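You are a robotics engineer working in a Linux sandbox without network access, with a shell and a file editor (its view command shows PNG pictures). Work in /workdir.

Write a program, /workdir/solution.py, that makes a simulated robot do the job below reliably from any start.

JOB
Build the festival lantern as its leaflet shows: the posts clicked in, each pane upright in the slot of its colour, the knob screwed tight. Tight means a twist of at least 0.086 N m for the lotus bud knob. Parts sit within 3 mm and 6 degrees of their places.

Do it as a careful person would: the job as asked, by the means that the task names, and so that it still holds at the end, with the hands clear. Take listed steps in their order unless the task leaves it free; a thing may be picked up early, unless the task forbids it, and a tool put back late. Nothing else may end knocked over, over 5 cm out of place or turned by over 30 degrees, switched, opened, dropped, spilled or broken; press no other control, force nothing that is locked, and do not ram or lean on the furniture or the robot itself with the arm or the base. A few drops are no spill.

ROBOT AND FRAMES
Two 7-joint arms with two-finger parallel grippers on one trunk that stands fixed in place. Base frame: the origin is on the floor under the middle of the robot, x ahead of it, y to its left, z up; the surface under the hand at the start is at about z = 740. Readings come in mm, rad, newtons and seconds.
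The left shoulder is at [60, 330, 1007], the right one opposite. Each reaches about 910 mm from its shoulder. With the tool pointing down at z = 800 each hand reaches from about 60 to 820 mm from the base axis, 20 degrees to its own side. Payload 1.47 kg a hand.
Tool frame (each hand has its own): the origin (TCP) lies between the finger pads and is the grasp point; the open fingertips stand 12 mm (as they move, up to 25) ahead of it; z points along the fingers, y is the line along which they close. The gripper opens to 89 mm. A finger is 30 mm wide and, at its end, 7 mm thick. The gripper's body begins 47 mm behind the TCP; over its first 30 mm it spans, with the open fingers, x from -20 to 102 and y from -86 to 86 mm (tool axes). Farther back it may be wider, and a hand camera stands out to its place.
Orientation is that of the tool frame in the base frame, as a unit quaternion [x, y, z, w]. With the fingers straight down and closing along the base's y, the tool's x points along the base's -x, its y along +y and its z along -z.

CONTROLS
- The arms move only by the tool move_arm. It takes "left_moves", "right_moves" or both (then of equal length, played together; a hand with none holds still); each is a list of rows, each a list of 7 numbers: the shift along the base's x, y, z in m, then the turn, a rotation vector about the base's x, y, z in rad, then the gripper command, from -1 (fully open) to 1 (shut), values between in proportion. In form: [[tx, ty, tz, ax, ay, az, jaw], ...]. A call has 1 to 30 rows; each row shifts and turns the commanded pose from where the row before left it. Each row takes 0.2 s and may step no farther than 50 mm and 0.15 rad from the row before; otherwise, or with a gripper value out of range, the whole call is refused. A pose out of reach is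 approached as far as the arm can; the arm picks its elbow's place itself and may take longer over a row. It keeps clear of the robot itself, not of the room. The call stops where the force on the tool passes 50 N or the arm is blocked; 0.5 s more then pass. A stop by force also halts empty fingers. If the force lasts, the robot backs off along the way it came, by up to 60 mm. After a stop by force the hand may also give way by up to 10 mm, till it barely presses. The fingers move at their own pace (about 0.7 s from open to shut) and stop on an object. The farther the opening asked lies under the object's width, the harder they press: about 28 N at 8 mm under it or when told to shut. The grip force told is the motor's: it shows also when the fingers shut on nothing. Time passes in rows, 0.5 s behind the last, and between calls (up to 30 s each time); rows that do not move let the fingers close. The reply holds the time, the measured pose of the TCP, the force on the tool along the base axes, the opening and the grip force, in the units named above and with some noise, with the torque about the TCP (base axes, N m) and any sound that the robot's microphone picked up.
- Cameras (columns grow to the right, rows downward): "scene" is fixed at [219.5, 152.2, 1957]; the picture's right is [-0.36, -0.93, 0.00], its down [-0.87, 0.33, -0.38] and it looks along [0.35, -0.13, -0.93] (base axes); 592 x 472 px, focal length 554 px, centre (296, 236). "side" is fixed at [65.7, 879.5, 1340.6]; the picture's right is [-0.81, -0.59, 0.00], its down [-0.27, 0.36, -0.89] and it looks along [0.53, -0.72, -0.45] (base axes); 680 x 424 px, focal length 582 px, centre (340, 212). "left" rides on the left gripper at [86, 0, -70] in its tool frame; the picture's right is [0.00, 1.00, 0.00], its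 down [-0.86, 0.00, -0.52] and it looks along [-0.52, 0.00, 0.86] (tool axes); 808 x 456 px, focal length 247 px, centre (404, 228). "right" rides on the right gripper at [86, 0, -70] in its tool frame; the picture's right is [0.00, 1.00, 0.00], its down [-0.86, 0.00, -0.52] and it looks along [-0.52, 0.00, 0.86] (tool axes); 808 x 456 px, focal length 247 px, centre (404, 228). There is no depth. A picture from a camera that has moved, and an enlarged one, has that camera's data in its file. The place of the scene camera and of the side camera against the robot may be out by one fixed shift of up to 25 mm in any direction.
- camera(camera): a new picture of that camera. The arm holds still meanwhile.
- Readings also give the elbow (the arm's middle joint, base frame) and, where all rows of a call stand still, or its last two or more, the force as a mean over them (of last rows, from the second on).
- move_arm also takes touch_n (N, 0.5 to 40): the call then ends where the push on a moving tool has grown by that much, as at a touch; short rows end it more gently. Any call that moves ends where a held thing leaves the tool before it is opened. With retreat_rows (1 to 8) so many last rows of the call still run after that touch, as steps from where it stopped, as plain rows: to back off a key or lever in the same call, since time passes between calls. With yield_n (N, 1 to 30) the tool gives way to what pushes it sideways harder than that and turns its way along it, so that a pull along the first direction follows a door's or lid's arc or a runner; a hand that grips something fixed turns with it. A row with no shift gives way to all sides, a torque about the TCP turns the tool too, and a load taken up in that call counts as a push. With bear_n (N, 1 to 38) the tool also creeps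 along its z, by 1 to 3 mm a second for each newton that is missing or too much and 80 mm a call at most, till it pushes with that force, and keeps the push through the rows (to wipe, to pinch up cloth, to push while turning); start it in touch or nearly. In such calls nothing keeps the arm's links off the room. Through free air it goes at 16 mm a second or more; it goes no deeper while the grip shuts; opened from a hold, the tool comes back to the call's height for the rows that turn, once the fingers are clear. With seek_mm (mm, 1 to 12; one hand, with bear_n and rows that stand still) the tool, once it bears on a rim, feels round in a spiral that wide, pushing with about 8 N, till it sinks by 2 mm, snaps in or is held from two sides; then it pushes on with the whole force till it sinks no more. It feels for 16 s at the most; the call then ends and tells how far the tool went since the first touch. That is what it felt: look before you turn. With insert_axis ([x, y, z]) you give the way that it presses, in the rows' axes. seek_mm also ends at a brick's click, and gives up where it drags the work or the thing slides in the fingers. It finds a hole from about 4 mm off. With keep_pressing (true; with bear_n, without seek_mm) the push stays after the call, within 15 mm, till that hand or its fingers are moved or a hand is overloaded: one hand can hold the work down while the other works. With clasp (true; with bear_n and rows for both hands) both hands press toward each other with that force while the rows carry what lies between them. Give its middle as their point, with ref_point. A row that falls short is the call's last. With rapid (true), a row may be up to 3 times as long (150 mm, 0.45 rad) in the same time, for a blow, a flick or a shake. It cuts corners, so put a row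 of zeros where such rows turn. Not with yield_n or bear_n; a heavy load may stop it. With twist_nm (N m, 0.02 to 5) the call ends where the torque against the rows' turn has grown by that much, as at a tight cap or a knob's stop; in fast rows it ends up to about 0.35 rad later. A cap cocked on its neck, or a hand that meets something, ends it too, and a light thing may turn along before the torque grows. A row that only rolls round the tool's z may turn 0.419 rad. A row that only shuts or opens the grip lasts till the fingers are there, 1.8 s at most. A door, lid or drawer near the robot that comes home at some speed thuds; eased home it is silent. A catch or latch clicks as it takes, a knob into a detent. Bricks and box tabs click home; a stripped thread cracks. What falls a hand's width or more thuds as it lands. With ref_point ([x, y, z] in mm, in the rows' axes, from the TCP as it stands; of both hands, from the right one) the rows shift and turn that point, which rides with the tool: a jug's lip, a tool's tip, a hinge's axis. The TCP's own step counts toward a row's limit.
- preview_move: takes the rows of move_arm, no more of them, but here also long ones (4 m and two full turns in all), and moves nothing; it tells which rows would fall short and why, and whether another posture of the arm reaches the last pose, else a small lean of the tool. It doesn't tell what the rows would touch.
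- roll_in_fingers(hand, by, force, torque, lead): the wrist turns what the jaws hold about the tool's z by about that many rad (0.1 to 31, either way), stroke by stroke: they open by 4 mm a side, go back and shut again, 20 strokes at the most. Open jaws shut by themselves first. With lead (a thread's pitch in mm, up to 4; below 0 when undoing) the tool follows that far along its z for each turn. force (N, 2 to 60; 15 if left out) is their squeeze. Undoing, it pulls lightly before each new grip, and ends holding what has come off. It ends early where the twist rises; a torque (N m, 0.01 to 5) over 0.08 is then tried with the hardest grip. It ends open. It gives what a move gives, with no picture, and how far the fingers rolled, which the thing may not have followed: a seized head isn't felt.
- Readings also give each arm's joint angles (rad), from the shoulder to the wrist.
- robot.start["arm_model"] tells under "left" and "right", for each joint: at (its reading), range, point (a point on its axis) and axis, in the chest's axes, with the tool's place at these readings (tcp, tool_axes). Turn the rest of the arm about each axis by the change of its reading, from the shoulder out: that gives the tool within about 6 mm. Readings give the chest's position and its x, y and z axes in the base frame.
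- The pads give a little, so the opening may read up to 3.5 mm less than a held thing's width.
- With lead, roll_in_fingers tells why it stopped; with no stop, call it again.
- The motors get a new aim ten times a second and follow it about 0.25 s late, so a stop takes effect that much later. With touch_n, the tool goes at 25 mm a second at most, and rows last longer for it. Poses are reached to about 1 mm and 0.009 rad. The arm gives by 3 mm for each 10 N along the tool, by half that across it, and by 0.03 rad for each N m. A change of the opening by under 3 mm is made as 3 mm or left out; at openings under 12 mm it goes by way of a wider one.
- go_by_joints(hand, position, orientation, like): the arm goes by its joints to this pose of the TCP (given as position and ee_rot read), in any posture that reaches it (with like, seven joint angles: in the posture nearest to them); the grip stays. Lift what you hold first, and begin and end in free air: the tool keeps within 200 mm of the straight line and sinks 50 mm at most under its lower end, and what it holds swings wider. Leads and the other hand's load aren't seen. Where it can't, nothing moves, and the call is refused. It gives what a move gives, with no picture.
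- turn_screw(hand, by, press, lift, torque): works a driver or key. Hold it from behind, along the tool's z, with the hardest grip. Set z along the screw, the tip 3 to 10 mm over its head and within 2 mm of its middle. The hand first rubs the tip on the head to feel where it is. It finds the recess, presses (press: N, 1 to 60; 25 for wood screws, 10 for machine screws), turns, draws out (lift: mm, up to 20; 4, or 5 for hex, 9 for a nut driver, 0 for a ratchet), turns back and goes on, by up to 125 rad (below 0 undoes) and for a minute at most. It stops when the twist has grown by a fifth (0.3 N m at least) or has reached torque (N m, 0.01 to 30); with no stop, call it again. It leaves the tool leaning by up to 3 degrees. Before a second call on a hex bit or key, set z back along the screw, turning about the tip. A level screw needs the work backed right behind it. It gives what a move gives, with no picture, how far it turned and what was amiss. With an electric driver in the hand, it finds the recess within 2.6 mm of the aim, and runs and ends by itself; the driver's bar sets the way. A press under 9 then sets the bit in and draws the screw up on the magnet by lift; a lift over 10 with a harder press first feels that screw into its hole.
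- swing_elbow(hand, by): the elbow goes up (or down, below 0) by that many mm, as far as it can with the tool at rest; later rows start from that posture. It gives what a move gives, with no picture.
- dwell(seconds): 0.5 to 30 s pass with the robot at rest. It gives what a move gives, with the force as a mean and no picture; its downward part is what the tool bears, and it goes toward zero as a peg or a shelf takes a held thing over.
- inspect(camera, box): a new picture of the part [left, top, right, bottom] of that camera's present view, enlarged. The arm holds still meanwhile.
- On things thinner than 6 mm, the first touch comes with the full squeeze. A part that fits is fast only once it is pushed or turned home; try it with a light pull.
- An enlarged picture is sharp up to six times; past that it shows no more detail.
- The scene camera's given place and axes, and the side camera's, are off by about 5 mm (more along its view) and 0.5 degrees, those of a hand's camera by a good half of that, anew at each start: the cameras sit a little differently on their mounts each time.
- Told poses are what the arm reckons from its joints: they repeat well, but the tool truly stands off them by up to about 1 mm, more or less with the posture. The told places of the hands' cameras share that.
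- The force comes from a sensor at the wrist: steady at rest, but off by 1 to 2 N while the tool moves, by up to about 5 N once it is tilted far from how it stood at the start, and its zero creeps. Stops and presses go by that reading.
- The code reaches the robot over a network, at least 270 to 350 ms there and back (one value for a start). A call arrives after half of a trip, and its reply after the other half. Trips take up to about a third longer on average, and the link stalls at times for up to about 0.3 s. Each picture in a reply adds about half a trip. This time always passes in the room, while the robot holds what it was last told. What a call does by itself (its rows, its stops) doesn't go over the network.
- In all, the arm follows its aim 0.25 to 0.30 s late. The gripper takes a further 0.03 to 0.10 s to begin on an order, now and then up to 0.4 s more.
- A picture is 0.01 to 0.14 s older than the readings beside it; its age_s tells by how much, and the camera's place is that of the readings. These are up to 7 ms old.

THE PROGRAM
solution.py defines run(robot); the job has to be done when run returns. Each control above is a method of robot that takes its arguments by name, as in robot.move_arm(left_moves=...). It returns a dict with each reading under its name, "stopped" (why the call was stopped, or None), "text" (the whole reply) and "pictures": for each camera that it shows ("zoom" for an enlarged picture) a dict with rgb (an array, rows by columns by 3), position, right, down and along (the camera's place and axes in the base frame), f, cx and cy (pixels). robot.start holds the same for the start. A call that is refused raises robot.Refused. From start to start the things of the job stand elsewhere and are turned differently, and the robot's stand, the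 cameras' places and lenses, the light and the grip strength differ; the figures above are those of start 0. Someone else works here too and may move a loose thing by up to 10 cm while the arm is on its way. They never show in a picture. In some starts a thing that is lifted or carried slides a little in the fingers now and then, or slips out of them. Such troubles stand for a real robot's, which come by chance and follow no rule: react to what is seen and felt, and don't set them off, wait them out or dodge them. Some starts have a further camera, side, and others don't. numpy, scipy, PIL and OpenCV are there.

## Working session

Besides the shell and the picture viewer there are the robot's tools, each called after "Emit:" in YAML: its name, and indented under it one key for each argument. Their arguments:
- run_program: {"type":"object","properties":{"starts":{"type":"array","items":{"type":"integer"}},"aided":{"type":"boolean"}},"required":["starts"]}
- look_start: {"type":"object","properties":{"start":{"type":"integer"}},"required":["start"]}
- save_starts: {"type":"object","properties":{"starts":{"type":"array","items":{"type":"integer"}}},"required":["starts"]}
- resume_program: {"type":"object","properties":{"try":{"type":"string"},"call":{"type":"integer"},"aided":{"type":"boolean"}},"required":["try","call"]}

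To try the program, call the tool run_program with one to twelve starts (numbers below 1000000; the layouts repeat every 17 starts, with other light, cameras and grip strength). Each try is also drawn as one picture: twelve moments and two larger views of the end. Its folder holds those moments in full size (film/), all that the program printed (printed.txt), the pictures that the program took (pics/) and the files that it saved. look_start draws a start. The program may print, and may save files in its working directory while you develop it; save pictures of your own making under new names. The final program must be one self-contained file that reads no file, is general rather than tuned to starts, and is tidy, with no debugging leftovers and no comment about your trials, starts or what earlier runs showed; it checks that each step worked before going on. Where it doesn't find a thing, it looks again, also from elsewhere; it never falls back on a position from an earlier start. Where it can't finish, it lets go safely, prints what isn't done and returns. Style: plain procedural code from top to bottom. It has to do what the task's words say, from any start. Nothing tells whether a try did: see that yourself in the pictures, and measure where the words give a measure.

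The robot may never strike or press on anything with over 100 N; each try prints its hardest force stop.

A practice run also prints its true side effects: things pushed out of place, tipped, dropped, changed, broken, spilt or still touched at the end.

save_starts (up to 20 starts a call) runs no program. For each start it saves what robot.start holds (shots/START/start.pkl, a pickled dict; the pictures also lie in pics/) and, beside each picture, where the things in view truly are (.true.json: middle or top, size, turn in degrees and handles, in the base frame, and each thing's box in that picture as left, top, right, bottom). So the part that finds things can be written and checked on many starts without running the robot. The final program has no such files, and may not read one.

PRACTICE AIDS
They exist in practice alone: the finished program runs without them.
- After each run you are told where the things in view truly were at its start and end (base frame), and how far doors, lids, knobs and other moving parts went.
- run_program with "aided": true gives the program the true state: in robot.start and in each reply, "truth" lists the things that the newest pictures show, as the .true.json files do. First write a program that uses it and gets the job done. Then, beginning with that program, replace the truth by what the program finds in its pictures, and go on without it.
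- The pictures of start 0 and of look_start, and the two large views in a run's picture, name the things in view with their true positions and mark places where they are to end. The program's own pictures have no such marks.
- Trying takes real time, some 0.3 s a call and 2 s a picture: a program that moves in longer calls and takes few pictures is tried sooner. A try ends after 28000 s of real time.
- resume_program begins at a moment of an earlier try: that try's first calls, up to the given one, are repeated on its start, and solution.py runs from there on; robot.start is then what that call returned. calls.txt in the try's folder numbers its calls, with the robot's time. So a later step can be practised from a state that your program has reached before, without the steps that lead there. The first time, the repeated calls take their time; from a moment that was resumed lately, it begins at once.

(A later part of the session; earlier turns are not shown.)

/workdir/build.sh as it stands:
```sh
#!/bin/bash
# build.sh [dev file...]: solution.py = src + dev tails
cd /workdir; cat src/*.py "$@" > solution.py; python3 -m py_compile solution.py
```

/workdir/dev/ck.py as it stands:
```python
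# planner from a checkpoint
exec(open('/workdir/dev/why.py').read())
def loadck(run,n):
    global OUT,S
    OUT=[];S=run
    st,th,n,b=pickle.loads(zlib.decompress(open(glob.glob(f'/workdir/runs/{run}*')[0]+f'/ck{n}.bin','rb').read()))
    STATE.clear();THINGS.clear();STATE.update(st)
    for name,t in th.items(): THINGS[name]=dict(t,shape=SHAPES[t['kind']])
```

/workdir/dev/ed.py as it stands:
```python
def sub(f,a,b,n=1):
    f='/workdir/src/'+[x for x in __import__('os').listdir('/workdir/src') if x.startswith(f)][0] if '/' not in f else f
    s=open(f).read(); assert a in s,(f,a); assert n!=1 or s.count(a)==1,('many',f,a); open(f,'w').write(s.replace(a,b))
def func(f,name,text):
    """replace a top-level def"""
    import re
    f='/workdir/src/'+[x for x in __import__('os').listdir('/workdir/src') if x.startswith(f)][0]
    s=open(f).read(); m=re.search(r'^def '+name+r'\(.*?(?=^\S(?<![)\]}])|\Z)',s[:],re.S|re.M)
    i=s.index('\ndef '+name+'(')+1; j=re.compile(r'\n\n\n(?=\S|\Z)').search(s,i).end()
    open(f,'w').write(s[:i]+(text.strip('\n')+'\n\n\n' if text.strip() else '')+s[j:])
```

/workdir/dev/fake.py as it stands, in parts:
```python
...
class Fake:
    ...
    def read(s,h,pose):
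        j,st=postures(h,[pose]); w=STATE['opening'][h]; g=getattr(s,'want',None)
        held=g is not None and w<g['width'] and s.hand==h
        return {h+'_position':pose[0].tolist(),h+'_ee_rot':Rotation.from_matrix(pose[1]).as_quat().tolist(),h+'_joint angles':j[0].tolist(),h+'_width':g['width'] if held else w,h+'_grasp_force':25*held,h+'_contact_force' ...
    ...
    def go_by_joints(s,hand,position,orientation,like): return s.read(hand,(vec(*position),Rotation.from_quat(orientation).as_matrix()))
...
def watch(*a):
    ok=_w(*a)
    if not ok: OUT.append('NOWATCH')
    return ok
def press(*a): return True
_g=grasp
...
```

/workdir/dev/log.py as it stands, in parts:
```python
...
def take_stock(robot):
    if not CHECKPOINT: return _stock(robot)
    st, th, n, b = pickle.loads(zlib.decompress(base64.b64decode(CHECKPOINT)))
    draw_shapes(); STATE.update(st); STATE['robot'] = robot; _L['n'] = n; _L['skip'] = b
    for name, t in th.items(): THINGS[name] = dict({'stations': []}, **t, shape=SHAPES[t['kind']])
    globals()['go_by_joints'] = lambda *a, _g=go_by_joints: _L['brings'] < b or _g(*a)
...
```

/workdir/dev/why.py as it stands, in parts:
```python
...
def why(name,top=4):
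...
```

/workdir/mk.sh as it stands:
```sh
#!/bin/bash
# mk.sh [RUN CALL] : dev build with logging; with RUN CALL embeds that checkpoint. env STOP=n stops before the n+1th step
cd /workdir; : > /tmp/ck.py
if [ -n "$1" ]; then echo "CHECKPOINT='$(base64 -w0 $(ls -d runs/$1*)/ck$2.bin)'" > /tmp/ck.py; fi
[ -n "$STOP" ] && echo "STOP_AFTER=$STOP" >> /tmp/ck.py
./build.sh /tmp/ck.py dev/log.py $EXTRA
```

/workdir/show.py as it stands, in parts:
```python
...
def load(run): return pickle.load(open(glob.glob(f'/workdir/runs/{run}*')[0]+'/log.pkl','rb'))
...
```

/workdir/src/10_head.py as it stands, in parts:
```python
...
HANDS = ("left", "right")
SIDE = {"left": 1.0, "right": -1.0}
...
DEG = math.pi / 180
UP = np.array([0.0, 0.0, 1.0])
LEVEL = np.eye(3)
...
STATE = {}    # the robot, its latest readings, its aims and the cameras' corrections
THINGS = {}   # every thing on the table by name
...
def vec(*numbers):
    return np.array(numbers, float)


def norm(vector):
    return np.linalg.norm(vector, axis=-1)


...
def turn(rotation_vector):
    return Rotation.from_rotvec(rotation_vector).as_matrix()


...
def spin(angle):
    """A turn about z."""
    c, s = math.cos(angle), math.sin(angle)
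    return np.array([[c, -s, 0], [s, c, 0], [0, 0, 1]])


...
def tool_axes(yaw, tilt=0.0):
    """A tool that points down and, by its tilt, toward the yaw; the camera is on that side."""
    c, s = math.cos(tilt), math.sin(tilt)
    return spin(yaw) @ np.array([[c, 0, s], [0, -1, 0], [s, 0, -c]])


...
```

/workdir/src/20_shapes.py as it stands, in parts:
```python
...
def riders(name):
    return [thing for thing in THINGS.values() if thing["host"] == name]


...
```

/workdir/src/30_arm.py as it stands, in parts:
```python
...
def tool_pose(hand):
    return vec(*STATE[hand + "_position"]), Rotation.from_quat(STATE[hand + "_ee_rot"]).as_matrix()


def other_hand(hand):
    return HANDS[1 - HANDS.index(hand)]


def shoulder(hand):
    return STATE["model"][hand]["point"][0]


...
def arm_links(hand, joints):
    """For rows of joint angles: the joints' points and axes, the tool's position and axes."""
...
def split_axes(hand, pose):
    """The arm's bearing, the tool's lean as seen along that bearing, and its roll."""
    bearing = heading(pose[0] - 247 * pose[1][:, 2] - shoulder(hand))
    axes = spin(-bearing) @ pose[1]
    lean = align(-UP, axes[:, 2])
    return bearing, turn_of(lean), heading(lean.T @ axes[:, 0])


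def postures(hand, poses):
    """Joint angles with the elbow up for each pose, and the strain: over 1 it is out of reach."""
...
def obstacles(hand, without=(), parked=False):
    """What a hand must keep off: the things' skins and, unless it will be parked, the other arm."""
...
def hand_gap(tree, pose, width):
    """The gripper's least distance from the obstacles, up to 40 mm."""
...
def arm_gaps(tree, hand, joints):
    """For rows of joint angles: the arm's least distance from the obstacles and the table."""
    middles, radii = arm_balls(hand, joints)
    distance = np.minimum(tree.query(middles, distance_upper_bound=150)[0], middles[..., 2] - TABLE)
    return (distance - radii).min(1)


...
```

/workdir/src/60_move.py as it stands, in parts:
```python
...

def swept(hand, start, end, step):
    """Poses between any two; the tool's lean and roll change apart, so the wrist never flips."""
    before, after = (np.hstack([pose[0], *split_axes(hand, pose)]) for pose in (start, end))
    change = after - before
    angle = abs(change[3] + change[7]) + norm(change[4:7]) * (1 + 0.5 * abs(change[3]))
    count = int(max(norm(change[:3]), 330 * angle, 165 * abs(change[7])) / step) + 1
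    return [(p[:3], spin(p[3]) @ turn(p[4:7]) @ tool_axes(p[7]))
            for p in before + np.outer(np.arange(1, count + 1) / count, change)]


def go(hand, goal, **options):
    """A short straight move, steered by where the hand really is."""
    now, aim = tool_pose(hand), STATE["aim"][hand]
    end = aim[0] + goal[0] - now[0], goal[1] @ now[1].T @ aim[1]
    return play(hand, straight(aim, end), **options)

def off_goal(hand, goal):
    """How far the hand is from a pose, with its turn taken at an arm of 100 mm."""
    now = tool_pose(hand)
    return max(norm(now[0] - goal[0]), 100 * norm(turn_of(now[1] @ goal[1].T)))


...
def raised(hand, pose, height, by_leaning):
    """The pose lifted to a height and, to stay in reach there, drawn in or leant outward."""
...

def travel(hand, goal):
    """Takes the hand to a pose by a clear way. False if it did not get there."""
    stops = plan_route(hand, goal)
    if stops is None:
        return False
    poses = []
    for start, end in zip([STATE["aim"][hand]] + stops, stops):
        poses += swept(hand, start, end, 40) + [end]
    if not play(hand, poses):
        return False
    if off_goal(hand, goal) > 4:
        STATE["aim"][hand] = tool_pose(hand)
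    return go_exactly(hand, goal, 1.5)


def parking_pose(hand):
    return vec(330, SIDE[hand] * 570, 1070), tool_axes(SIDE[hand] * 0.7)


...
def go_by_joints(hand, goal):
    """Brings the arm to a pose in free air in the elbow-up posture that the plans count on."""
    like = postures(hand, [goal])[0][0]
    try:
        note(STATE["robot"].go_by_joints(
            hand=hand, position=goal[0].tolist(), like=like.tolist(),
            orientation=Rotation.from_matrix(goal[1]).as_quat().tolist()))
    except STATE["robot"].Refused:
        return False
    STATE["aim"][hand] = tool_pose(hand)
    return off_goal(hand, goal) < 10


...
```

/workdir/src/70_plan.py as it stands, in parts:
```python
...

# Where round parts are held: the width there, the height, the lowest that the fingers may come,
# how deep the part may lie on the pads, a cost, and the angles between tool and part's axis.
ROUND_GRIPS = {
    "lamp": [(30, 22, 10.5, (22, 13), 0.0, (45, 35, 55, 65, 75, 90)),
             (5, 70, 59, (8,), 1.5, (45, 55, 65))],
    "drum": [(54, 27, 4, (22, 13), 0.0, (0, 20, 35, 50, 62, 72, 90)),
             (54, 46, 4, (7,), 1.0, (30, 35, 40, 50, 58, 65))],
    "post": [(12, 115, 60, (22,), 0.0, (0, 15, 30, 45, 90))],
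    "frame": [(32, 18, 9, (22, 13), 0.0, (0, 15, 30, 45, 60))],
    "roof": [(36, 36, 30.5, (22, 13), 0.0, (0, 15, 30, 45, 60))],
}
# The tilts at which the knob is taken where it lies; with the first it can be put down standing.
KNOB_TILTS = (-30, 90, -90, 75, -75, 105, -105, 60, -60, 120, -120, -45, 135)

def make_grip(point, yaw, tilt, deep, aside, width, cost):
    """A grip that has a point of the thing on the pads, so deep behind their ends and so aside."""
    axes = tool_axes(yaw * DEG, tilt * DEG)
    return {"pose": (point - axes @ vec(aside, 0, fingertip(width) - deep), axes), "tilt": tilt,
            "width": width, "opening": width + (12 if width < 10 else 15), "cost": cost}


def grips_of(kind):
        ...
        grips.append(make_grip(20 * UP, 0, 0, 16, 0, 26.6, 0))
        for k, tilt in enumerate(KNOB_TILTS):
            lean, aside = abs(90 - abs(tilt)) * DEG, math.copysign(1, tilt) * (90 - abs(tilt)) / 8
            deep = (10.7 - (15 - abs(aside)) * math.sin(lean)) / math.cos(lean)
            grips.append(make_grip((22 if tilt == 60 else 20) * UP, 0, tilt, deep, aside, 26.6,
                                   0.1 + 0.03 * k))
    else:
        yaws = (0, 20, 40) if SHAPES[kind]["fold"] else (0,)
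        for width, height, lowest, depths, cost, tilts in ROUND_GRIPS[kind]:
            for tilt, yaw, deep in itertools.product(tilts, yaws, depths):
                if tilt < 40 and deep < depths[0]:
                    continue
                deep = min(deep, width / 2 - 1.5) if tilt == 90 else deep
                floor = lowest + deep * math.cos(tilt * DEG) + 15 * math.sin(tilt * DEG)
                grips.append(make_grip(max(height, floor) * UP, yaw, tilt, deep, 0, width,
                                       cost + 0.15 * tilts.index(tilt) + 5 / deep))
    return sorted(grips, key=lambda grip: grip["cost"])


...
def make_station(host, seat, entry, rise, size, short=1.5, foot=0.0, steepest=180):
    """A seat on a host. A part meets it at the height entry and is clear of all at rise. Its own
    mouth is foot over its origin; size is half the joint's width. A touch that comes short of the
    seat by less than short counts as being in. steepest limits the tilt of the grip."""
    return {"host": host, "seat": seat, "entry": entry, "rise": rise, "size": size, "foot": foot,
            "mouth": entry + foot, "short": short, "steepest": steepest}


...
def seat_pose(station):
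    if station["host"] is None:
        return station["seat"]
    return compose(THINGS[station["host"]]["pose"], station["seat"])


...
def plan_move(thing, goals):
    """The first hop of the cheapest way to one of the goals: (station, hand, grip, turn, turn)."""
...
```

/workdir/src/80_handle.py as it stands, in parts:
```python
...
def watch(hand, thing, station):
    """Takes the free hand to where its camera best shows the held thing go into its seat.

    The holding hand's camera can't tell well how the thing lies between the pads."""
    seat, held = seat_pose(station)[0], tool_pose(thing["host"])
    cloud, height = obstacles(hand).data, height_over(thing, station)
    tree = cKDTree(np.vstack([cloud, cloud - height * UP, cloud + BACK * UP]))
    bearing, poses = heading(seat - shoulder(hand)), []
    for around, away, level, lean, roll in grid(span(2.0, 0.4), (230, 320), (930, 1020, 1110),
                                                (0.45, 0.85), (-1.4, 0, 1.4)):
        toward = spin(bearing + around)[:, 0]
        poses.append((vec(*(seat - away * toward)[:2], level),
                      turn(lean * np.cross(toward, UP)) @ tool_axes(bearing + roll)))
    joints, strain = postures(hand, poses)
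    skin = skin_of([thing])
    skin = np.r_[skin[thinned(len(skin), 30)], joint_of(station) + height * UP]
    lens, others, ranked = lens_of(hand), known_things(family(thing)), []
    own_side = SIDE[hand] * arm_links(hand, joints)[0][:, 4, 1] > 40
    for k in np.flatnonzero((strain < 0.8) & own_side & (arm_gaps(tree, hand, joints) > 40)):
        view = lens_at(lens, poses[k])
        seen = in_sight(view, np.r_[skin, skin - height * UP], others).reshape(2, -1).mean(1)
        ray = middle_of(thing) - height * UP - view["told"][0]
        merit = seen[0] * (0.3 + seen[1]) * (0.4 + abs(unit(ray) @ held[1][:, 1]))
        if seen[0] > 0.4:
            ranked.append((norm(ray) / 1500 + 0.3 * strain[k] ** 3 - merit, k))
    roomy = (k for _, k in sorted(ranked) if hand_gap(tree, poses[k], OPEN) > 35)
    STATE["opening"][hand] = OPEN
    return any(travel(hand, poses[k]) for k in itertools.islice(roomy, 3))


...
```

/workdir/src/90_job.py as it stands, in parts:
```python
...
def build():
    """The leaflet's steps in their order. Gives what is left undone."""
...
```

```bash
cd /workdir && cat > /tmp/e.py <<'E'
exec(open('/workdir/dev/ed.py').read())
func('60','swept','''
def swept(hand, start, end, step):
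    """Poses between any two. The hand goes round the shoulder, and the tool's lean and roll
    change apart, so that neither shoulder nor wrist flips."""
    ends = []
    for pose in (start, end):
        bearing, lean, roll = split_axes(hand, pose)
        ends.append(np.r_[(pose[0] - shoulder(hand)) @ spin(bearing), bearing, lean, roll])
    change = ends[1] - ends[0]
    length = norm(change[:3]) + abs(change[3]) * max(norm(end[:2]) for end in ends)
    angle = abs(change[3] + change[7]) + norm(change[4:7]) * (1 + 0.5 * abs(change[3]))
    count = int(max(length, 330 * angle, 165 * abs(change[7])) / step) + 1
    return [(shoulder(hand) + spin(p[3]) @ p[:3], spin(p[3]) @ turn(p[4:7]) @ tool_axes(p[7]))
            for p in ends[0] + np.outer(np.arange(1, count + 1) / count, change)]
''')
sub('60','def travel(hand, goal):\n    """Takes the hand to a pose by a clear way.','def follow_route(hand, goal):\n    """Takes the hand to a pose by a clear way.')
sub('60','vec(330, SIDE[hand] * 570, 1070), tool_axes(SIDE[hand] * 0.7)','vec(420, SIDE[hand] * 700, 1040), tool_axes(SIDE[hand] * 0.8)')
func('60','park','''
def drift(hand):
    """How far each joint is from the elbow-up posture that the plans count on."""
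    return np.abs(postures(hand, [tool_pose(hand)])[0][0] - STATE[hand + "_joint angles"])


def is_wound_up(hand):
    """Whether shoulder or wrist have turned over, or the wrist is so straight that it may."""
    off = drift(hand)
    return off[0] > 0.9 or off[4] > 1.2 or STATE[hand + "_joint angles"][5] < 0.3


def park(hand):
    """Takes the hand out of the way of the other and of the cameras, and unwinds its arm."""
    goal = parking_pose(hand)
    if off_goal(hand, goal) > 10 and not follow_route(hand, goal) and STATE["stopped"]:
        return False
    if norm(tool_pose(hand)[0] - goal[0]) < 200 and (drift(hand).max() > 0.4
                                                     or off_goal(hand, goal) > 10):
        go_by_joints(hand, goal)
    return off_goal(hand, goal) < 10


def travel(hand, goal):
    """Takes the hand to a pose, by way of its parking place where the arm must be unwound."""
    if not riders(hand) and norm(goal[0] - tool_pose(hand)[0]) > 100 and is_wound_up(hand):
        park(hand)
    if follow_route(hand, goal):
        return True
    return (not STATE["stopped"] and is_wound_up(hand) and park(hand)
            and follow_route(hand, goal))
''')
sub('60','"""Brings the arm to a pose in free air in the elbow-up posture that the plans count on."""','"""Brings the arm to a pose in free air, in the elbow-up posture."""')
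sub('80','''            ranked.append((norm(ray) / 1500 + 0.3 * strain[k] ** 3 - merit, k))''','''            awkward = max(0.15 - joints[k, 1], 0) + max(0.5 - joints[k, 5], 0) + strain[k] ** 3
            ranked.append((norm(ray) / 1500 + 0.4 * awkward - merit, k))''')
s=open('src/70_plan.py').read()
i=s.index('# Where round parts are held'); j=s.index('# The tilts at which the knob')
s=s[:i]+'''# Where round parts are held: the width there, the height, the lowest that the fingers may come,
# how deep and how far aside the part lies on the pads, a cost, and the tilts of the tool.
ROUND_GRIPS = {
    "lamp": [(30, 22, 10.5, (22, 13), 0, 0.0, (45, 35, 55, 65, 75, 90)),
             (5, 70, 59, (8,), 0, 1.5, (45, 55, 65))],
    "drum": [(54, 27, 4, (22, 13), 0, 0.0, (0, 20, 35, 50, 62, 72, 90)),
             (54, 46, 4, (7,), 0, 1.0, (30, 35, 40, 45, 50, 58, 65)),
             (14, 55, 51, (3,), -12, 3.0, (40, 45, 50, 58, 65))],
    "post": [(12, 115, 60, (22,), 0, 0.0, (0, 15, 30, 45, 90))],
    "frame": [(32, 18, 9, (22, 13), 0, 0.0, (0, 15, 30, 45, 60))],
    "roof": [(36, 36, 30.5, (22, 13), 0, 0.0, (0, 15, 30, 45, 60))],
}
'''+s[j:]
s=s.replace('for width, height, lowest, depths, cost, tilts in','for width, height, lowest, depths, aside, cost, tilts in')
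s=s.replace('''floor = lowest + deep * math.cos(tilt * DEG) + 15 * math.sin(tilt * DEG)
                grips.append(make_grip(max(height, floor) * UP, yaw, tilt, deep, 0, width,''','''floor = lowest + deep * math.cos(tilt * DEG) + (15 + aside) * math.sin(tilt * DEG)
                grips.append(make_grip(max(height, floor) * UP, yaw, tilt, deep, aside, width,''')
open('src/70_plan.py','w').write(s)
E
python3 /tmp/e.py && ./build.sh && cat dev/off.py | head -20 && cat > /tmp/a.py <<'E'
exec(open('/workdir/dev/ck.py').read())
loadck('015_start12',91)
why('drum',6)
t0=time.time();p=plan_move(THINGS['drum'],[make_station("lamp", (38 * UP, LEVEL), 18, 72, 32, 2.5, foot=38)]); print(time.time()-t0,p and (p[0]['host'],p[1],p[2]['tilt'],p[2]['width']))
E
python3 /tmp/a.py; (python3 dev/fake.py 'range(0,17,2)' 0 > /tmp/f0.txt 2>&1 & python3 dev/fake.py 'range(1,17,2)' 0 > /tmp/f1.txt 2>&1; wait); cat /tmp/f0.txt /tmp/f1.txt | cut -c1-330
```

```text
# offline helpers
import glob,pickle,sys,time,json,os
sys.path.insert(0,'/workdir'); os.chdir('/workdir')
exec(''.join(open(f).read() for f in sorted(glob.glob('/workdir/src/*.py'))))
from mont import mont
from tr import truth
np.set_printoptions(suppress=True,precision=2,linewidth=170)
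draw_shapes()
def init(d):
    STATE.clear(); THINGS.clear(); STATE.update({k:v for k,v in d.items() if k!='pictures'})
    read_arm_model(d)
    STATE['gains']={}; STATE['mounts']={c:ORIGIN for c in d['pictures']}
    STATE['first views']={c:make_view(c,p) for c,p in d['pictures'].items()}
def overlay(view,things,k=1):
    im=np.clip(view['rgb'][:,:,::-1],0,255).astype(np.uint8).copy()
    if k!=1: im=cv2.resize(im,None,fx=k,fy=k,interpolation=cv2.INTER_CUBIC)
    if not things: return im
    P,n=edges_in_sight(view,things,3000)
    for q in (project(view,P)+.5)*k-.5: cv2.circle(im,tuple((q*8).round().astype(int).tolist()),5,(255,255,0),-1,cv2.LINE_AA,3)
    return im
015_start12 drum [ 888.69 -175.26  768.  ] [ 0. -0.  1.]
    right 40 0 [0.8  0.38] [39.46 85.52] 2.7 [-0.16 -0.68] -0.2
    right 40 345 [0.92 0.57] [50.24 95.14] 6.1 [-0.36 -0.6 ] -0.5
    right 40 352 [0.85 0.46] [43.74 89.08] 2.6 [-0.26 -0.65] -0.4
    right 45 338 [0.92 0.58] [51.58 93.14] 1.6 [-0.52 -0.59] -0.7
    right 45 345 [0.82 0.44] [41.65 83.02] 6.1 [-0.42 -0.66] -0.6
    right 50 330 [0.97 0.67] [58.68 98.11] 3.5 [-0.68 -0.55] -0.9
2.7439279556274414 ('lamp', 'right', 40, 14)
0 35s sim578 OK [500. -10.] knobL60 lampL45 drumR50 baseL45 poL0 poL0 poL0 poL0 poL0 poL0 paR0 paR0 NOROUTE paR0 paR20e paR0 paR0 paR20e paR0 frameL0 roofR0 knobR0
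2 41s sim499 OK [527.  -4.] knobL60 lampL45 drumR30 poL0 poL0 poL0 poL0 poL0 poL0 paR0 paR0 paR0 paR15 paR0 paR0 frameL0 roofR0 knobR0
4 57s sim566 OK [500. -10.] knobR60 lampL45 drumR0 baseL45 poL0 poL0 poL0 poL0 poL0 poL0 paR0 paR0 paR0 paR20e paR0 paR0 paR30 frameL0 roofR30 knobL0
6 40s sim546 OK [490.  20.] knobL60 lampR45 drumR20 baseR45 poL0 poL0 poL0 poL0 poL0 poL0 paR0 paR0 NOROUTE paR0 paR0 paR0 paR0 frameL0 roofR0 knobR0
8 52s sim565 OK [520.  -6.] knobL60 lampR45 drumR35 poL0 poL0 poL0 poL0 poL45 poL0 poL30 poL0 paR0 paR0 paR0 paR0 paR0 paR0 frameL0 roofR15 knobR0
10 46s sim566 OK [450.   0.] knobL90 knobL60 lampR35 drumL35 baseR-45 poL0 poL0 poL0 poL0 poL0 NOROUTE NOROUTE poL0 paR0 NOROUTE NOROUTE NOROUTE NOWATCH paR0 paR0 paR0 paR0 paR0 NOROUTE NOROUTE NOROUTE NOWATCH frameL0 roofR0 knobL0
12 37s sim554 OK [510.   0.] knobL60 lampL45 drumR35 baseL45 poL0 poL0 poL0 poL0 poL0 poL0 paR0 paR0 paR0 paR20e paR0 paR0 paR15 frameL0 roofR0 knobR0
14 38s sim596 OK [510.   0.] lampR45 drumR20 baseL45 poL0 poL0 poL0 poL0 poL0 poL0 paR0 paR15 paR0 paR35e paR0 paR0 paR30 frameL0 roofR0 knobL105 knobL60 knobR0
16 28s sim574 OK [490.  20.] knobR60 lampL45 drumL50 baseL45 poL0 poL0 poL0 poL0 poL0 poL0 paR0 paR0 paR0 paR20e paR0 paR0 NOROUTE paR15 frameL0 roofR0 knobL0
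1 39s sim611 OK [450. -60.] knobL-75 knobR60 lampR45 drumR35 baseL45 poL0 poL0 poL0 poL0 poL0 poL0 NOROUTE NOROUTE paR0 paR0 paR0 paR20e paR0 paR0 paR0 frameL0 roofR0 knobL0
3 57s sim564 OK [480. -40.] knobR135 knobL60 lampR35 drumR35 baseL45 poL0 poL0 poL0 poL0 poL0 poL0 paR0 paR0 paR0 paR0 NOROUTE NOROUTE paR0 paR0 frameL0 roofR0 knobR0
5 54s sim583 OK [480. -40.] knobL90 knobL60 lampR35 drumR20 baseL45 poL0 poL0 poL0 poL0 poL0 poL0 paR0 paR0 paR0 paR20e paR0 paR0 paR0 frameL0 roofR0 knobR0
7 47s sim579 OK [510.   0.] knobR-30 lampL45 drumR45 baseR45 poL0 poL0 poL0 poL0 poL0 poL15 poL0 paR0 paR0 paR0 paR20e paR0 paR0 paR0 frameL0 roofR0 knobR0
9 38s sim530 OK [490. -20.] knobR60 lampR55 drumL20 baseL45 poL0 poL0 poL0 poL0 poL0 poL0 paR0 paR0 paR0 paR0 paR0 paR0 frameL0 roofR15 knobL0
11 28s sim549 OK [510.  -0.] knobL60 lampR45 drumL50 baseL45 poL0 poL0 poL0 poL0 poL0 poL0 paR0 paR0 paR0 paR20e paR0 paR0 paR0 frameL0 roofR45 knobR0
13 31s sim537 OK [510.   0.] knobL90 knobL60 lampR45 drumL0 baseL45 poL0 poL0 poL0 poL0 poL0 poL0 paR0 paR0 paR0 paR0 paR0 paR0 frameL0 roofR15 knobR0
15 35s sim529 OK [510.  -0.] knobR60 lampL45 drumL20 baseL45 poL0 poL0 poL0 poL0 poL0 poL0 paR0 paR0 NOROUTE paR0 paR0 paR0 paR0 frameL0 roofR0 knobL0
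```

```bash
cd /workdir && cat > /tmp/a.py <<'E'
exec(open('/workdir/dev/why.py').read())
_p=plan_route
def plan_route(h,g):
    r=_p(h,g)
    if r is None:
        s=tool_pose(h); tree=obstacles(h); print('NOROUTE',h,s[0],g[0],g[1][:,2],'other',tool_pose(other_hand(h))[0],[t['name'] for t in riders(h)])
        for H in (0,1000,1100):
            stops=[s]+[raised(h,p,H,False) for p in (s,g) if H]+[g]
            poses=[p for a,b in zip(stops,stops[1:]) for p in swept(h,a,b,40)]
            j,st=postures(h,poses)
            print('  ',H,'strain',st.max().round(2),'arm',arm_gaps(tree,h,j).min().round(),'hand',[int(hand_gap(tree,p,89)) for p in poses])
    return r
for s in (10,):
    S=s;SEED=s;OUT=[];take_stock(Fake(pickle.load(open(f'shots/{S}/start.pkl','rb'))))
    for h in HANDS: go_by_joints(h,parking_pose(h))
    build()
E
python3 /tmp/a.py | cut -c1-220 | head -36
```

```text
NOROUTE right [ 420. -700. 1040.] [ 50.2   -3.25 930.  ] [ 0.75  0.02 -0.66] other [ 370.11    4.19 1020.92] []
   0 strain 0.07 arm -43.0 hand [40, 40, 40, 40, 40, 40, 40, 40, 40, 40, 40, 40, 40, 40, 40, 40, 40, 40, 40, 28, 6, 0, 0, 0, 0, 0, 0, 0, 0, 0, 0, 0, 0, 11, 29, 40, 40, 40, 40, 40, 40, 40, 40, 40, 40, 40]
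   1000 strain 0.07 arm -40.0 hand [40, 40, 40, 40, 40, 40, 40, 40, 40, 40, 40, 40, 40, 40, 40, 40, 40, 40, 40, 24, 12, 0, 0, 0, 0, 0, 0, 0, 0, 0, 0, 0, 0, 3, 22, 38, 40, 40, 40, 40, 40, 40, 40, 40, 40, 40, 40, 40]
   1100 strain 0.1 arm -42.0 hand [40, 40, 40, 40, 40, 40, 40, 40, 40, 40, 40, 40, 40, 40, 40, 40, 40, 40, 40, 40, 28, 4, 6, 5, 0, 0, 0, 0, 0, 0, 0, 0, 0, 0, 2, 22, 29, 39, 40, 40, 40, 40, 40, 40, 40, 40, 40, 40, 40, 40,
NOROUTE right [ 420. -700. 1040.] [140.17  -1.16 930.  ] [ 0.75  0.02 -0.66] other [ 370.11    4.19 1020.92] []
   0 strain 0.31 arm -40.0 hand [40, 40, 40, 40, 40, 40, 40, 40, 40, 40, 40, 40, 40, 40, 40, 40, 40, 40, 40, 40, 14, 0, 0, 0, 0, 0, 0, 0, 0, 0, 0, 0, 0, 0, 5, 26, 40, 40, 40, 40, 40, 40, 40]
   1000 strain 0.31 arm -42.0 hand [40, 40, 40, 40, 40, 40, 40, 40, 40, 40, 40, 40, 40, 40, 40, 40, 40, 40, 40, 40, 30, 6, 0, 0, 0, 0, 0, 0, 0, 0, 0, 0, 0, 0, 0, 10, 26, 40, 40, 40, 40, 40, 40, 40, 40]
   1100 strain 0.31 arm -39.0 hand [40, 40, 40, 40, 40, 40, 40, 40, 40, 40, 40, 40, 40, 40, 40, 40, 40, 40, 40, 40, 40, 26, 26, 24, 9, 0, 0, 0, 0, 0, 0, 0, 0, 0, 0, 5, 19, 28, 40, 40, 40, 40, 40, 40, 40, 40, 40, 40, 40]
NOROUTE left [ 420.  700. 1040.] [ 72.85  12.85 930.  ] [ 0.75  0.06 -0.66] other [ 391.88   37.74 1019.61] []
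   0 strain 0.09 arm -43.0 hand [40, 40, 40, 40, 40, 40, 40, 40, 40, 40, 40, 40, 40, 40, 40, 40, 40, 32, 7, 0, 0, 0, 0, 0, 0, 0, 0, 0, 0, 0, 0, 4, 23, 40, 40, 40, 40, 40, 40, 40, 40, 40, 40, 40, 40]
   1000 strain 0.09 arm -43.0 hand [40, 40, 40, 40, 40, 40, 40, 40, 40, 40, 40, 40, 40, 40, 40, 40, 40, 32, 9, 2, 0, 0, 0, 0, 0, 0, 0, 0, 0, 0, 0, 0, 0, 18, 34, 40, 40, 40, 40, 40, 40, 40, 40, 40, 40, 40, 40, 40]
   1100 strain 0.1 arm -42.0 hand [40, 40, 40, 40, 40, 40, 40, 40, 40, 40, 40, 40, 40, 40, 40, 40, 40, 40, 31, 7, 0, 0, 0, 0, 0, 0, 0, 0, 0, 0, 0, 0, 0, 0, 15, 20, 32, 38, 40, 40, 40, 40, 40, 40, 40, 40, 40, 40, 40, 40, 
NOROUTE left [ 420.  700. 1040.] [162.58  19.85 930.  ] [ 0.75  0.06 -0.66] other [ 391.88   37.74 1019.61] []
   0 strain 0.35 arm -41.0 hand [40, 40, 40, 40, 40, 40, 40, 40, 40, 40, 40, 40, 40, 40, 40, 40, 40, 40, 20, 0, 0, 0, 0, 0, 0, 0, 0, 0, 0, 0, 0, 0, 0, 15, 34, 40, 40, 40, 40, 40, 40, 40]
   1000 strain 0.35 arm -41.0 hand [40, 40, 40, 40, 40, 40, 40, 40, 40, 40, 40, 40, 40, 40, 40, 40, 40, 40, 27, 16, 1, 0, 0, 0, 0, 0, 0, 0, 0, 0, 0, 0, 0, 0, 5, 19, 34, 40, 40, 40, 40, 40, 40, 40, 40]
   1100 strain 0.35 arm -40.0 hand [40, 40, 40, 40, 40, 40, 40, 40, 40, 40, 40, 40, 40, 40, 40, 40, 40, 40, 40, 31, 10, 11, 13, 1, 0, 0, 0, 0, 0, 0, 0, 0, 0, 0, 0, 13, 20, 31, 35, 40, 40, 40, 40, 40, 40, 40, 40, 40, 40]
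NOROUTE left [ 420.  700. 1040.] [  72.85   12.85 1020.  ] [ 0.75  0.06 -0.66] other [ 391.88   37.74 1019.61] []
   0 strain 0.0 arm -42.0 hand [40, 40, 40, 40, 40, 40, 40, 40, 40, 40, 40, 40, 40, 40, 40, 40, 24, 0, 0, 0, 0, 0, 0, 0, 0, 0, 0, 0, 0, 0, 0, 8, 26, 40, 40, 40, 40, 40, 40, 40, 40, 40, 40, 40]
   1000 strain 0.0 arm -42.0 hand [40, 40, 40, 40, 40, 40, 40, 40, 40, 40, 40, 40, 40, 40, 40, 40, 40, 24, 0, 0, 0, 0, 0, 0, 0, 0, 0, 0, 0, 0, 0, 0, 8, 26, 40, 40, 40, 40, 40, 40, 40, 40, 40, 40, 40, 40]
   1100 strain 0.1 arm -42.0 hand [40, 40, 40, 40, 40, 40, 40, 40, 40, 40, 40, 40, 40, 40, 40, 40, 40, 40, 31, 7, 0, 0, 0, 0, 0, 0, 0, 0, 0, 0, 0, 0, 0, 0, 15, 20, 32, 38, 40, 40, 40, 40, 40, 40, 40, 40, 40, 40, 40]
NOROUTE left [ 420.  700. 1040.] [  68.43  -20.7  1020.  ] [ 0.75 -0.03 -0.66] other [ 388.25  -31.46 1019.61] []
   0 strain 0.0 arm -43.0 hand [40, 40, 40, 40, 40, 40, 40, 40, 40, 40, 40, 40, 40, 40, 40, 40, 40, 40, 40, 40, 39, 18, 6, 0, 0, 0, 0, 0, 0, 0, 0, 7, 11, 22, 26, 40, 40, 40, 40, 40, 40, 40, 40, 40]
   1000 strain 0.0 arm -43.0 hand [40, 40, 40, 40, 40, 40, 40, 40, 40, 40, 40, 40, 40, 40, 40, 40, 40, 40, 40, 40, 40, 39, 18, 6, 0, 0, 0, 0, 0, 0, 0, 0, 7, 11, 22, 26, 40, 40, 40, 40, 40, 40, 40, 40, 40, 40]
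   1100 strain 0.1 arm -41.0 hand [40, 40, 40, 40, 40, 40, 40, 40, 40, 40, 40, 40, 40, 40, 40, 40, 40, 40, 40, 40, 40, 40, 40, 21, 2, 0, 0, 0, 0, 0, 0, 0, 0, 0, 11, 28, 36, 40, 40, 40, 40, 40, 40, 40, 40, 40, 40, 40, 40]
NOROUTE left [ 420.  700. 1040.] [ 158.38  -23.72 1020.  ] [ 0.75 -0.03 -0.66] other [ 388.25  -31.46 1019.61] []
   0 strain 0.0 arm -35.0 hand [40, 40, 40, 40, 40, 40, 40, 40, 40, 40, 40, 40, 40, 40, 40, 40, 40, 40, 40, 40, 40, 40, 25, 9, 0, 0, 0, 0, 0, 0, 0, 0, 0, 1, 15, 15, 28, 40, 40, 40, 40, 40]
   1000 strain 0.0 arm -35.0 hand [40, 40, 40, 40, 40, 40, 40, 40, 40, 40, 40, 40, 40, 40, 40, 40, 40, 40, 40, 40, 40, 40, 40, 25, 9, 0, 0, 0, 0, 0, 0, 0, 0, 0, 1, 15, 15, 28, 40, 40, 40, 40, 40, 40]
   1100 strain 0.1 arm -37.0 hand [40, 40, 40, 40, 40, 40, 40, 40, 40, 40, 40, 40, 40, 40, 40, 40, 40, 40, 40, 40, 40, 40, 40, 40, 25, 5, 0, 0, 0, 0, 0, 0, 0, 0, 0, 0, 17, 30, 35, 40, 40, 40, 40, 40, 40, 40, 40]
NOROUTE left [ 420.  700. 1040.] [158.38 -23.72 930.  ] [ 0.75 -0.03 -0.66] other [ 388.25  -31.46 1019.61] []
   0 strain 0.21 arm -39.0 hand [40, 40, 40, 40, 40, 40, 40, 40, 40, 40, 40, 40, 40, 40, 40, 40, 40, 40, 40, 40, 40, 40, 29, 8, 0, 0, 0, 0, 0, 0, 4, 14, 15, 17, 16, 31, 40, 40, 40, 40, 40, 40]
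   1000 strain 0.21 arm -38.0 hand [40, 40, 40, 40, 40, 40, 40, 40, 40, 40, 40, 40, 40, 40, 40, 40, 40, 40, 40, 40, 40, 40, 40, 32, 5, 0, 0, 0, 0, 0, 0, 0, 0, 3, 5, 16, 15, 28, 40, 40, 40, 40, 40, 40, 40]
   1100 strain 0.21 arm -37.0 hand [40, 40, 40, 40, 40, 40, 40, 40, 40, 40, 40, 40, 40, 40, 40, 40, 40, 40, 40, 40, 40, 40, 40, 40, 25, 5, 0, 0, 0, 0, 0, 0, 0, 0, 0, 0, 17, 30, 35, 40, 40, 40, 40, 40, 40, 40, 40, 40, 40]
```

```bash
cd /workdir && cat > /tmp/e.py <<'E'
exec(open('/workdir/dev/ed.py').read())
sub('80','''    own_side = SIDE[hand] * arm_links(hand, joints)[0][:, 4, 1] > 40
''','''    wrists = arm_links(hand, joints)[0][:, 4]
    own_side = (SIDE[hand] * wrists[:, 1] > 40) & (wrists[:, 0] > 130)
''')
sub('80','itertools.islice(roomy, 3)','itertools.islice(roomy, 6)')
sub('dev/fake.py',"    if not ok: OUT.append('NOWATCH')\n","    if not ok: OUT.append('NOWATCH')\n    elif os.environ.get('WV'): OUT.append(str(np.round(tool_pose(a[0])[0]-seat_pose(a[2])[0]).astype(int).tolist()).replace(' ','')+'%.1f'%STATE[a[0]+'_joint angles'][1])\n")
E
python3 /tmp/e.py; (WV=1 python3 dev/fake.py '[10,1]' 0 > /tmp/f0.txt 2>&1 & WV=1 python3 dev/fake.py '[3,6]' 0 > /tmp/f1.txt 2>&1; wait); cat /tmp/f0.txt /tmp/f1.txt | cut -c1-700; cat dev/x2.py
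```

```text
10 31s sim581 OK [450.   0.] knobL90 knobL60 lampR35 [-84,309,172]0.2 drumL35 [-88,-308,134]0.2 baseR-45 poL0 [-51,-224,172]-0.2 poL0 [-52,-316,172]-0.0 poL0 [-39,-318,172]-0.2 poL0 [-7,-230,172]0.0 poL0 [173,-151,262]0.4 poL0 [106,-204,262]0.3 paR0 [210,94,172]0.7 paR0 [68,313,172]0.4 paR0 [132,188,172]0.7 paR0 [-19,229,262]-0.1 paR0 [96,209,262]0.3 paR0 [103,206,262]0.2 frameL0 [-22,-319,48]-0.1 roofR0 [-22,319,128]-0.2 knobL0 [154,-171,-6]0.8
1 37s sim611 OK [450. -60.] knobL-75 knobR60 lampR45 [-31,319,262]0.1 drumR35 [-22,229,224]0.2 baseL45 poL0 [-90,-307,172]-0.1 poL0 [16,-229,172]0.2 poL0 [-47,-317,172]-0.0 poL0 [-61,-314,172]-0.2 poL0 [85,-214,262]0.2 poL0 [120,-297,262]0.2 paR0 [114,200,172]0.5 paR0 [116,199,172]0.3 paR0 [2,320,172]-0.1 paR20e [15,230,184]0.7 paR0 [94,306,172]0.5 paR0 [72,219,172]0.5 paR0 [5,230,262]-0.0 frameL0 [-53,-316,48]-0.1 roofR0 [-213,86,128]-0.7 knobL0 [54,-224,-6]0.2
3 37s sim564 OK [480. -40.] knobR135 knobL60 lampR35 [76,311,172]0.7 drumR35 [-37,227,224]0.1 baseL45 poL0 [-101,-304,172]-0.1 poL0 [-72,-312,172]0.0 poL0 [-84,-309,172]-0.2 poL0 [70,-219,262]0.4 poL0 [-27,-319,172]-0.2 poL0 [-2,-230,172]-0.2 paR0 [-221,65,172]-0.3 paR0 [95,210,262]0.5 paR0 [105,205,262]0.3 paR0 [165,161,172]0.5 paR0 [83,309,172]0.5 paR0 [74,311,172]0.6 frameL0 [-53,-316,48]-0.1 roofR0 [-16,320,128]-0.1 knobR0 [79,216,-6]0.4
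6 31s sim546 OK [490.  20.] knobL60 lampR45 [34,318,172]0.5 drumR20 [-67,220,134]0.0 baseR45 poL0 [-130,-190,172]-0.4 poL0 [-51,-224,172]-0.1 poL0 [-107,-204,172]-0.3 poL0 [-31,-319,172]-0.1 poL0 [96,-209,262]0.3 poL0 [99,-208,262]0.2 paR0 [84,214,172]0.4 paR0 [158,167,172]0.7 paR0 [-57,315,172]-0.1 paR0 [29,228,172]0.3 paR0 [38,227,172]0.5 paR0 [-28,228,262]-0.1 frameL0 [-20,-229,48]-0.1 roofR0 [-47,317,128]-0.2 knobR0 [58,223,-6]0.4
def _lean(pane, hand, tag):
    v = photo(hand, room_round([pane], 10)); start = pane['pose']; foot, axes = seat_pose(pane['station'])
    find_lean(pane, [v]); _fit([v], [in_holder(pane)]); top = carry(pane['pose'], 118 * UP); y = tool_pose(hand)[1][:, 1]
    log('LEAN', tag, f"top-tool {(top - tool_pose(hand)[0]) @ y:.1f} top-seat {(top - foot) @ y:.1f} foot-seat {(pane['pose'][0] - foot) @ y:.1f}"); set_pose(pane, start)
def steady(pane, hand):
    _lean(pane, hand, 'held')
    set_opening(hand, 12.3)
    _lean(pane, hand, 'open')
    aim, (position, axes) = STATE["aim"][hand], tool_pose(hand)
    middle = np.clip((seat_pose(pane["station"])[0] - position) @ axes[:, 1], -1.5, 1.5)
    sways = middle + vec(1, 2, 2.5, 2.5, 1.3, 0, -1.3, -2.5, -2.5, -2.5, -1.3, 0, 0)
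    play(hand, [shifted(aim, sway * axes[:, 1]) for sway in sways])
    _lean(pane, hand, 'swayed')
```

```bash
cd /workdir && EXTRA=dev/x2.py ./mk.sh
```

```text
(no output)
```

Emit:
run_program:
  starts: [0,12,7,10]

```text
start 0: the program ran to its end; ended at 887 s after 516 calls; force stops 0; side effects: none; picture: runs/017_start0/film.png
truly, at the start (base frame, mm): lantern base middle [665.0, -49.0, 756.0], turned -99.0 degrees; lantern lamp middle [495.0, -113.0, 790.0], turned -7.0 degrees; shadow drum middle [849.0, -13.0, 768.0], turned -159.0 degrees; carp pane middle [695.0, -237.0, 805.0], turned -85.0 degrees; star pane middle [800.0, -228.0, 805.0], turned -85.0 degrees; lotus pane middle [626.0, -243.0, 805.0], turned -85.0 degrees; moon pane middle [730.0, -234.0, 805.0], turned -85.0 degrees; hare pane middle [661.0, -240.0, 805.0], turned -85.0 degrees; drum pane middle [765.0, -231.0, 805.0], turned -85.0 degrees; top frame middle [579.0, 365.0, 772.0], turned 167.0 degrees; lantern roof middle [574.0, -524.0, 762.0], turned 31.0 degrees; lantern post middle [598.0, 175.0, 813.0], turned -79.0 degrees; lantern post middle [638.0, 183.0, 813.0], turned -79.0 degrees; lantern post middle [677.0, 191.0, 813.0], turned -79.0 degrees; lantern post middle [606.0, 136.0, 813.0], turned -79.0 degrees; lantern post middle [646.0, 144.0, 813.0], turned -79.0 degrees
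truly, at the end (base frame, mm): lantern base middle [508.0, -17.0, 756.0], turned -101.0 degrees; lantern lamp middle [509.0, -17.0, 808.0], turned -17.0 degrees; shadow drum middle [508.0, -17.0, 822.0], turned -178.0 degrees; carp pane middle [697.0, -236.0, 805.0], turned -85.0 degrees; star pane middle [801.0, -227.0, 805.0], turned -85.0 degrees; lotus pane middle [627.0, -242.0, 805.0], turned -85.0 degrees; moon pane middle [582.0, -31.0, 817.0], turned -101.0 degrees; hare pane middle [554.0, 35.0, 817.0], turned 139.0 degrees; drum pane middle [766.0, -230.0, 805.0], turned -85.0 degrees; top frame middle [579.0, 365.0, 772.0], turned 167.0 degrees; lantern roof middle [574.0, -524.0, 762.0], turned 31.0 degrees; lantern post middle [569.0, -69.0, 826.0], turned -86.0 degrees; lantern post middle [493.0, -95.0, 826.0], turned -106.0 degrees; lantern post middle [433.0, -43.0, 826.0], turned -85.0 degrees; lantern post middle [584.0, 10.0, 826.0], turned -86.0 degrees; lantern post middle [523.0, 62.0, 826.0], turned -83.0 degrees
survey ok #2-39 82s; stand_knob ok #39-56 42s;  lamp ok #56-98 67s;  drum ok #98-134 62s; slide_base ok #134-147 30s;  post 2 ok #147-193 76s;  post 1 ok #193-230 55s;  post 4 ok #230-270 60s;  post 3 ok #270-308 58s;  post 6 ok #308-355 69s;  post 5 ok #355-391 58s;  pane 2 ok #391-457 113s; straighten pane 2 ok #457-457 0s;  pane 4 ok #457-496 69s; straighten pane 4 FAILED #496-515 31s; Not done: the blue pane and what follows.
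cpu 75s calls 516 time 887

start 12: the program ran to its end; ended at 978 s after 532 calls; force stops 0; side effects: none; picture: runs/017_start12/film.png
truly, at the start (base frame, mm): lantern base middle [637.0, -18.0, 756.0], turned -85.0 degrees; lantern lamp middle [788.0, 111.0, 790.0], turned -19.0 degrees; shadow drum middle [886.0, -172.0, 768.0], turned -4.0 degrees; carp pane middle [686.0, -206.0, 805.0], turned -102.0 degrees; star pane middle [789.0, -228.0, 805.0], turned -102.0 degrees; lotus pane middle [618.0, -191.0, 805.0], turned -102.0 degrees; moon pane middle [720.0, -213.0, 805.0], turned -102.0 degrees; hare pane middle [652.0, -198.0, 805.0], turned -102.0 degrees; drum pane middle [754.0, -220.0, 805.0], turned -102.0 degrees; top frame middle [677.0, 385.0, 772.0], turned -136.0 degrees; lantern roof middle [590.0, -405.0, 762.0], turned 76.0 degrees; lantern post middle [610.0, 206.0, 813.0], turned -93.0 degrees; lantern post middle [650.0, 204.0, 813.0], turned -93.0 degrees; lantern post middle [690.0, 202.0, 813.0], turned -93.0 degrees; lantern post middle [609.0, 166.0, 813.0], turned -93.0 degrees; lantern post middle [649.0, 164.0, 813.0], turned -93.0 degrees
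truly, at the end (base frame, mm): lantern base middle [515.0, -1.0, 756.0], turned -86.0 degrees; lantern lamp middle [516.0, -2.0, 808.0], turned -97.0 degrees; shadow drum middle [515.0, -2.0, 822.0], turned 12.0 degrees; carp pane middle [686.0, -206.0, 805.0], turned -102.0 degrees; star pane middle [789.0, -228.0, 805.0], turned -102.0 degrees; lotus pane middle [558.0, -64.0, 817.0], turned -146.0 degrees; moon pane middle [585.0, 3.0, 817.0], turned -86.0 degrees; hare pane middle [548.0, 67.0, 817.0], turned 154.0 degrees; drum pane middle [755.0, -220.0, 805.0], turned -102.0 degrees; top frame middle [677.0, 385.0, 772.0], turned -136.0 degrees; lantern roof middle [590.0, -405.0, 762.0], turned 76.0 degrees; lantern post middle [587.0, -36.0, 826.0], turned -87.0 degrees; lantern post middle [582.0, 43.0, 826.0], turned -72.0 degrees; lantern post middle [510.0, 79.0, 826.0], turned -70.0 degrees; lantern post middle [521.0, -81.0, 826.0], turned -120.0 degrees; lantern post middle [449.0, -46.0, 826.0], turned -120.0 degrees
survey ok #2-41 86s; stand_knob ok #41-60 48s;  lamp ok #60-98 79s;  drum ok #98-135 68s; slide_base ok #135-149 33s;  post 2 ok #149-187 62s;  post 1 ok #187-221 54s;  post 4 ok #221-255 55s;  post 3 ok #255-294 62s;  post 6 ok #294-331 61s;  post 5 ok #331-366 59s;  pane 5 ok #366-406 73s; straighten pane 5 ok #406-442 61s;  pane 3 ok #442-476 64s; straighten pane 3 ok #476-476 0s;  pane 6 ok #476-512 65s; straighten pane 6 FAILED #512-531 33s; Not done: the green pane and what follows.
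cpu 89s calls 532 time 978

start 7: the program ran to its end; ended at 1023 s after 560 calls; force stops 0; side effects: none; picture: runs/017_start7/film.png
truly, at the start (base frame, mm): lantern base middle [611.0, 42.0, 756.0], turned -78.0 degrees; lantern lamp middle [805.0, 9.0, 790.0], turned -93.0 degrees; shadow drum middle [922.0, -167.0, 768.0], turned -81.0 degrees; carp pane middle [642.0, -181.0, 805.0], turned -78.0 degrees; star pane middle [745.0, -160.0, 805.0], turned -78.0 degrees; lotus pane middle [574.0, -195.0, 805.0], turned -78.0 degrees; moon pane middle [677.0, -174.0, 805.0], turned -78.0 degrees; hare pane middle [608.0, -188.0, 805.0], turned -78.0 degrees; drum pane middle [711.0, -167.0, 805.0], turned -78.0 degrees; top frame middle [716.0, 426.0, 772.0], turned 89.0 degrees; lantern roof middle [676.0, -402.0, 762.0], turned 16.0 degrees; lantern post middle [674.0, 246.0, 813.0], turned -86.0 degrees; lantern post middle [714.0, 249.0, 813.0], turned -86.0 degrees; lantern post middle [754.0, 252.0, 813.0], turned -86.0 degrees; lantern post middle [677.0, 206.0, 813.0], turned -86.0 degrees; lantern post middle [717.0, 209.0, 813.0], turned -86.0 degrees
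truly, at the end (base frame, mm): lantern base middle [519.0, 6.0, 756.0], turned -81.0 degrees; lantern lamp middle [520.0, 6.0, 808.0], turned -112.0 degrees; shadow drum middle [520.0, 5.0, 822.0], turned -83.0 degrees; carp pane middle [642.0, -181.0, 805.0], turned -79.0 degrees; star pane middle [745.0, -160.0, 805.0], turned -79.0 degrees; lotus pane middle [573.0, -195.0, 805.0], turned -79.0 degrees; moon pane middle [590.0, 16.0, 817.0], turned -81.0 degrees; hare pane middle [545.0, 70.0, 817.0], turned 159.0 degrees; drum pane middle [710.0, -167.0, 805.0], turned -79.0 degrees; top frame middle [716.0, 426.0, 772.0], turned 89.0 degrees; lantern roof middle [676.0, -402.0, 762.0], turned 16.0 degrees; lantern post middle [594.0, -23.0, 826.0], turned -87.0 degrees; lantern post middle [582.0, 56.0, 826.0], turned -82.0 degrees; lantern post middle [507.0, 85.0, 826.0], turned -62.0 degrees; lantern post middle [531.0, -73.0, 826.0], turned -115.0 degrees; lantern post middle [457.0, -44.0, 826.0], turned -115.0 degrees
survey ok #2-38 83s; stand_knob ok #38-70 88s;  lamp ok #70-107 67s;  drum ok #107-146 66s; slide_base ok #146-159 23s;  post 2 ok #159-201 75s;  post 1 ok #201-239 60s;  post 4 ok #239-283 67s;  post 3 ok #283-321 63s;  post 6 ok #321-359 64s;  post 5 ok #359-429 112s;  pane 2 ok #429-466 69s; straighten pane 2 ok #466-466 0s;  pane 4 ok #466-540 138s; straighten pane 4 FAILED #540-559 31s; Not done: the blue pane and what follows.
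cpu 89s calls 560 time 1023

start 10: the program ran to its end; ended at 325 s after 155 calls; force stops 1, the hardest at 62 N; side effects: none; picture: runs/017_start10/film.png
truly, at the start (base frame, mm): lantern base middle [665.0, -5.0, 756.0], turned 177.0 degrees; lantern lamp middle [866.0, -84.0, 790.0], turned -45.0 degrees; shadow drum middle [836.0, 60.0, 768.0], turned 105.0 degrees; carp pane middle [636.0, -167.0, 805.0], turned -96.0 degrees; star pane middle [740.0, -178.0, 805.0], turned -96.0 degrees; lotus pane middle [567.0, -159.0, 805.0], turned -96.0 degrees; moon pane middle [671.0, -170.0, 805.0], turned -96.0 degrees; hare pane middle [601.0, -163.0, 805.0], turned -96.0 degrees; drum pane middle [706.0, -174.0, 805.0], turned -96.0 degrees; top frame middle [672.0, 392.0, 772.0], turned 22.0 degrees; lantern roof middle [585.0, -373.0, 762.0], turned -47.0 degrees; lantern post middle [550.0, 204.0, 813.0], turned -95.0 degrees; lantern post middle [590.0, 200.0, 813.0], turned -95.0 degrees; lantern post middle [629.0, 197.0, 813.0], turned -95.0 degrees; lantern post middle [546.0, 164.0, 813.0], turned -95.0 degrees; lantern post middle [586.0, 161.0, 813.0], turned -95.0 degrees
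truly, at the end (base frame, mm): lantern base middle [665.0, -5.0, 756.0], turned 177.0 degrees; lantern lamp middle [866.0, -84.0, 790.0], turned -45.0 degrees; shadow drum middle [836.0, 60.0, 768.0], turned 105.0 degrees; carp pane middle [636.0, -167.0, 805.0], turned -96.0 degrees; star pane middle [740.0, -178.0, 805.0], turned -96.0 degrees; lotus pane middle [567.0, -159.0, 805.0], turned -96.0 degrees; moon pane middle [671.0, -170.0, 805.0], turned -96.0 degrees; hare pane middle [601.0, -163.0, 805.0], turned -96.0 degrees; drum pane middle [706.0, -174.0, 805.0], turned -96.0 degrees; top frame middle [672.0, 392.0, 772.0], turned 22.0 degrees; lantern roof middle [585.0, -373.0, 762.0], turned -47.0 degrees; lantern post middle [550.0, 204.0, 813.0], turned -95.0 degrees; lantern post middle [590.0, 200.0, 813.0], turned -95.0 degrees; lantern post middle [629.0, 197.0, 813.0], turned -95.0 degrees; lantern post middle [546.0, 164.0, 813.0], turned -95.0 degrees; lantern post middle [586.0, 161.0, 813.0], turned -95.0 degrees
survey ok #2-52 87s; stand_knob FAILED #52-137 185s;  lamp FAILED #137-155 0s; Not done: the lamp and what follows.
cpu 97s calls 155 time 280
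```

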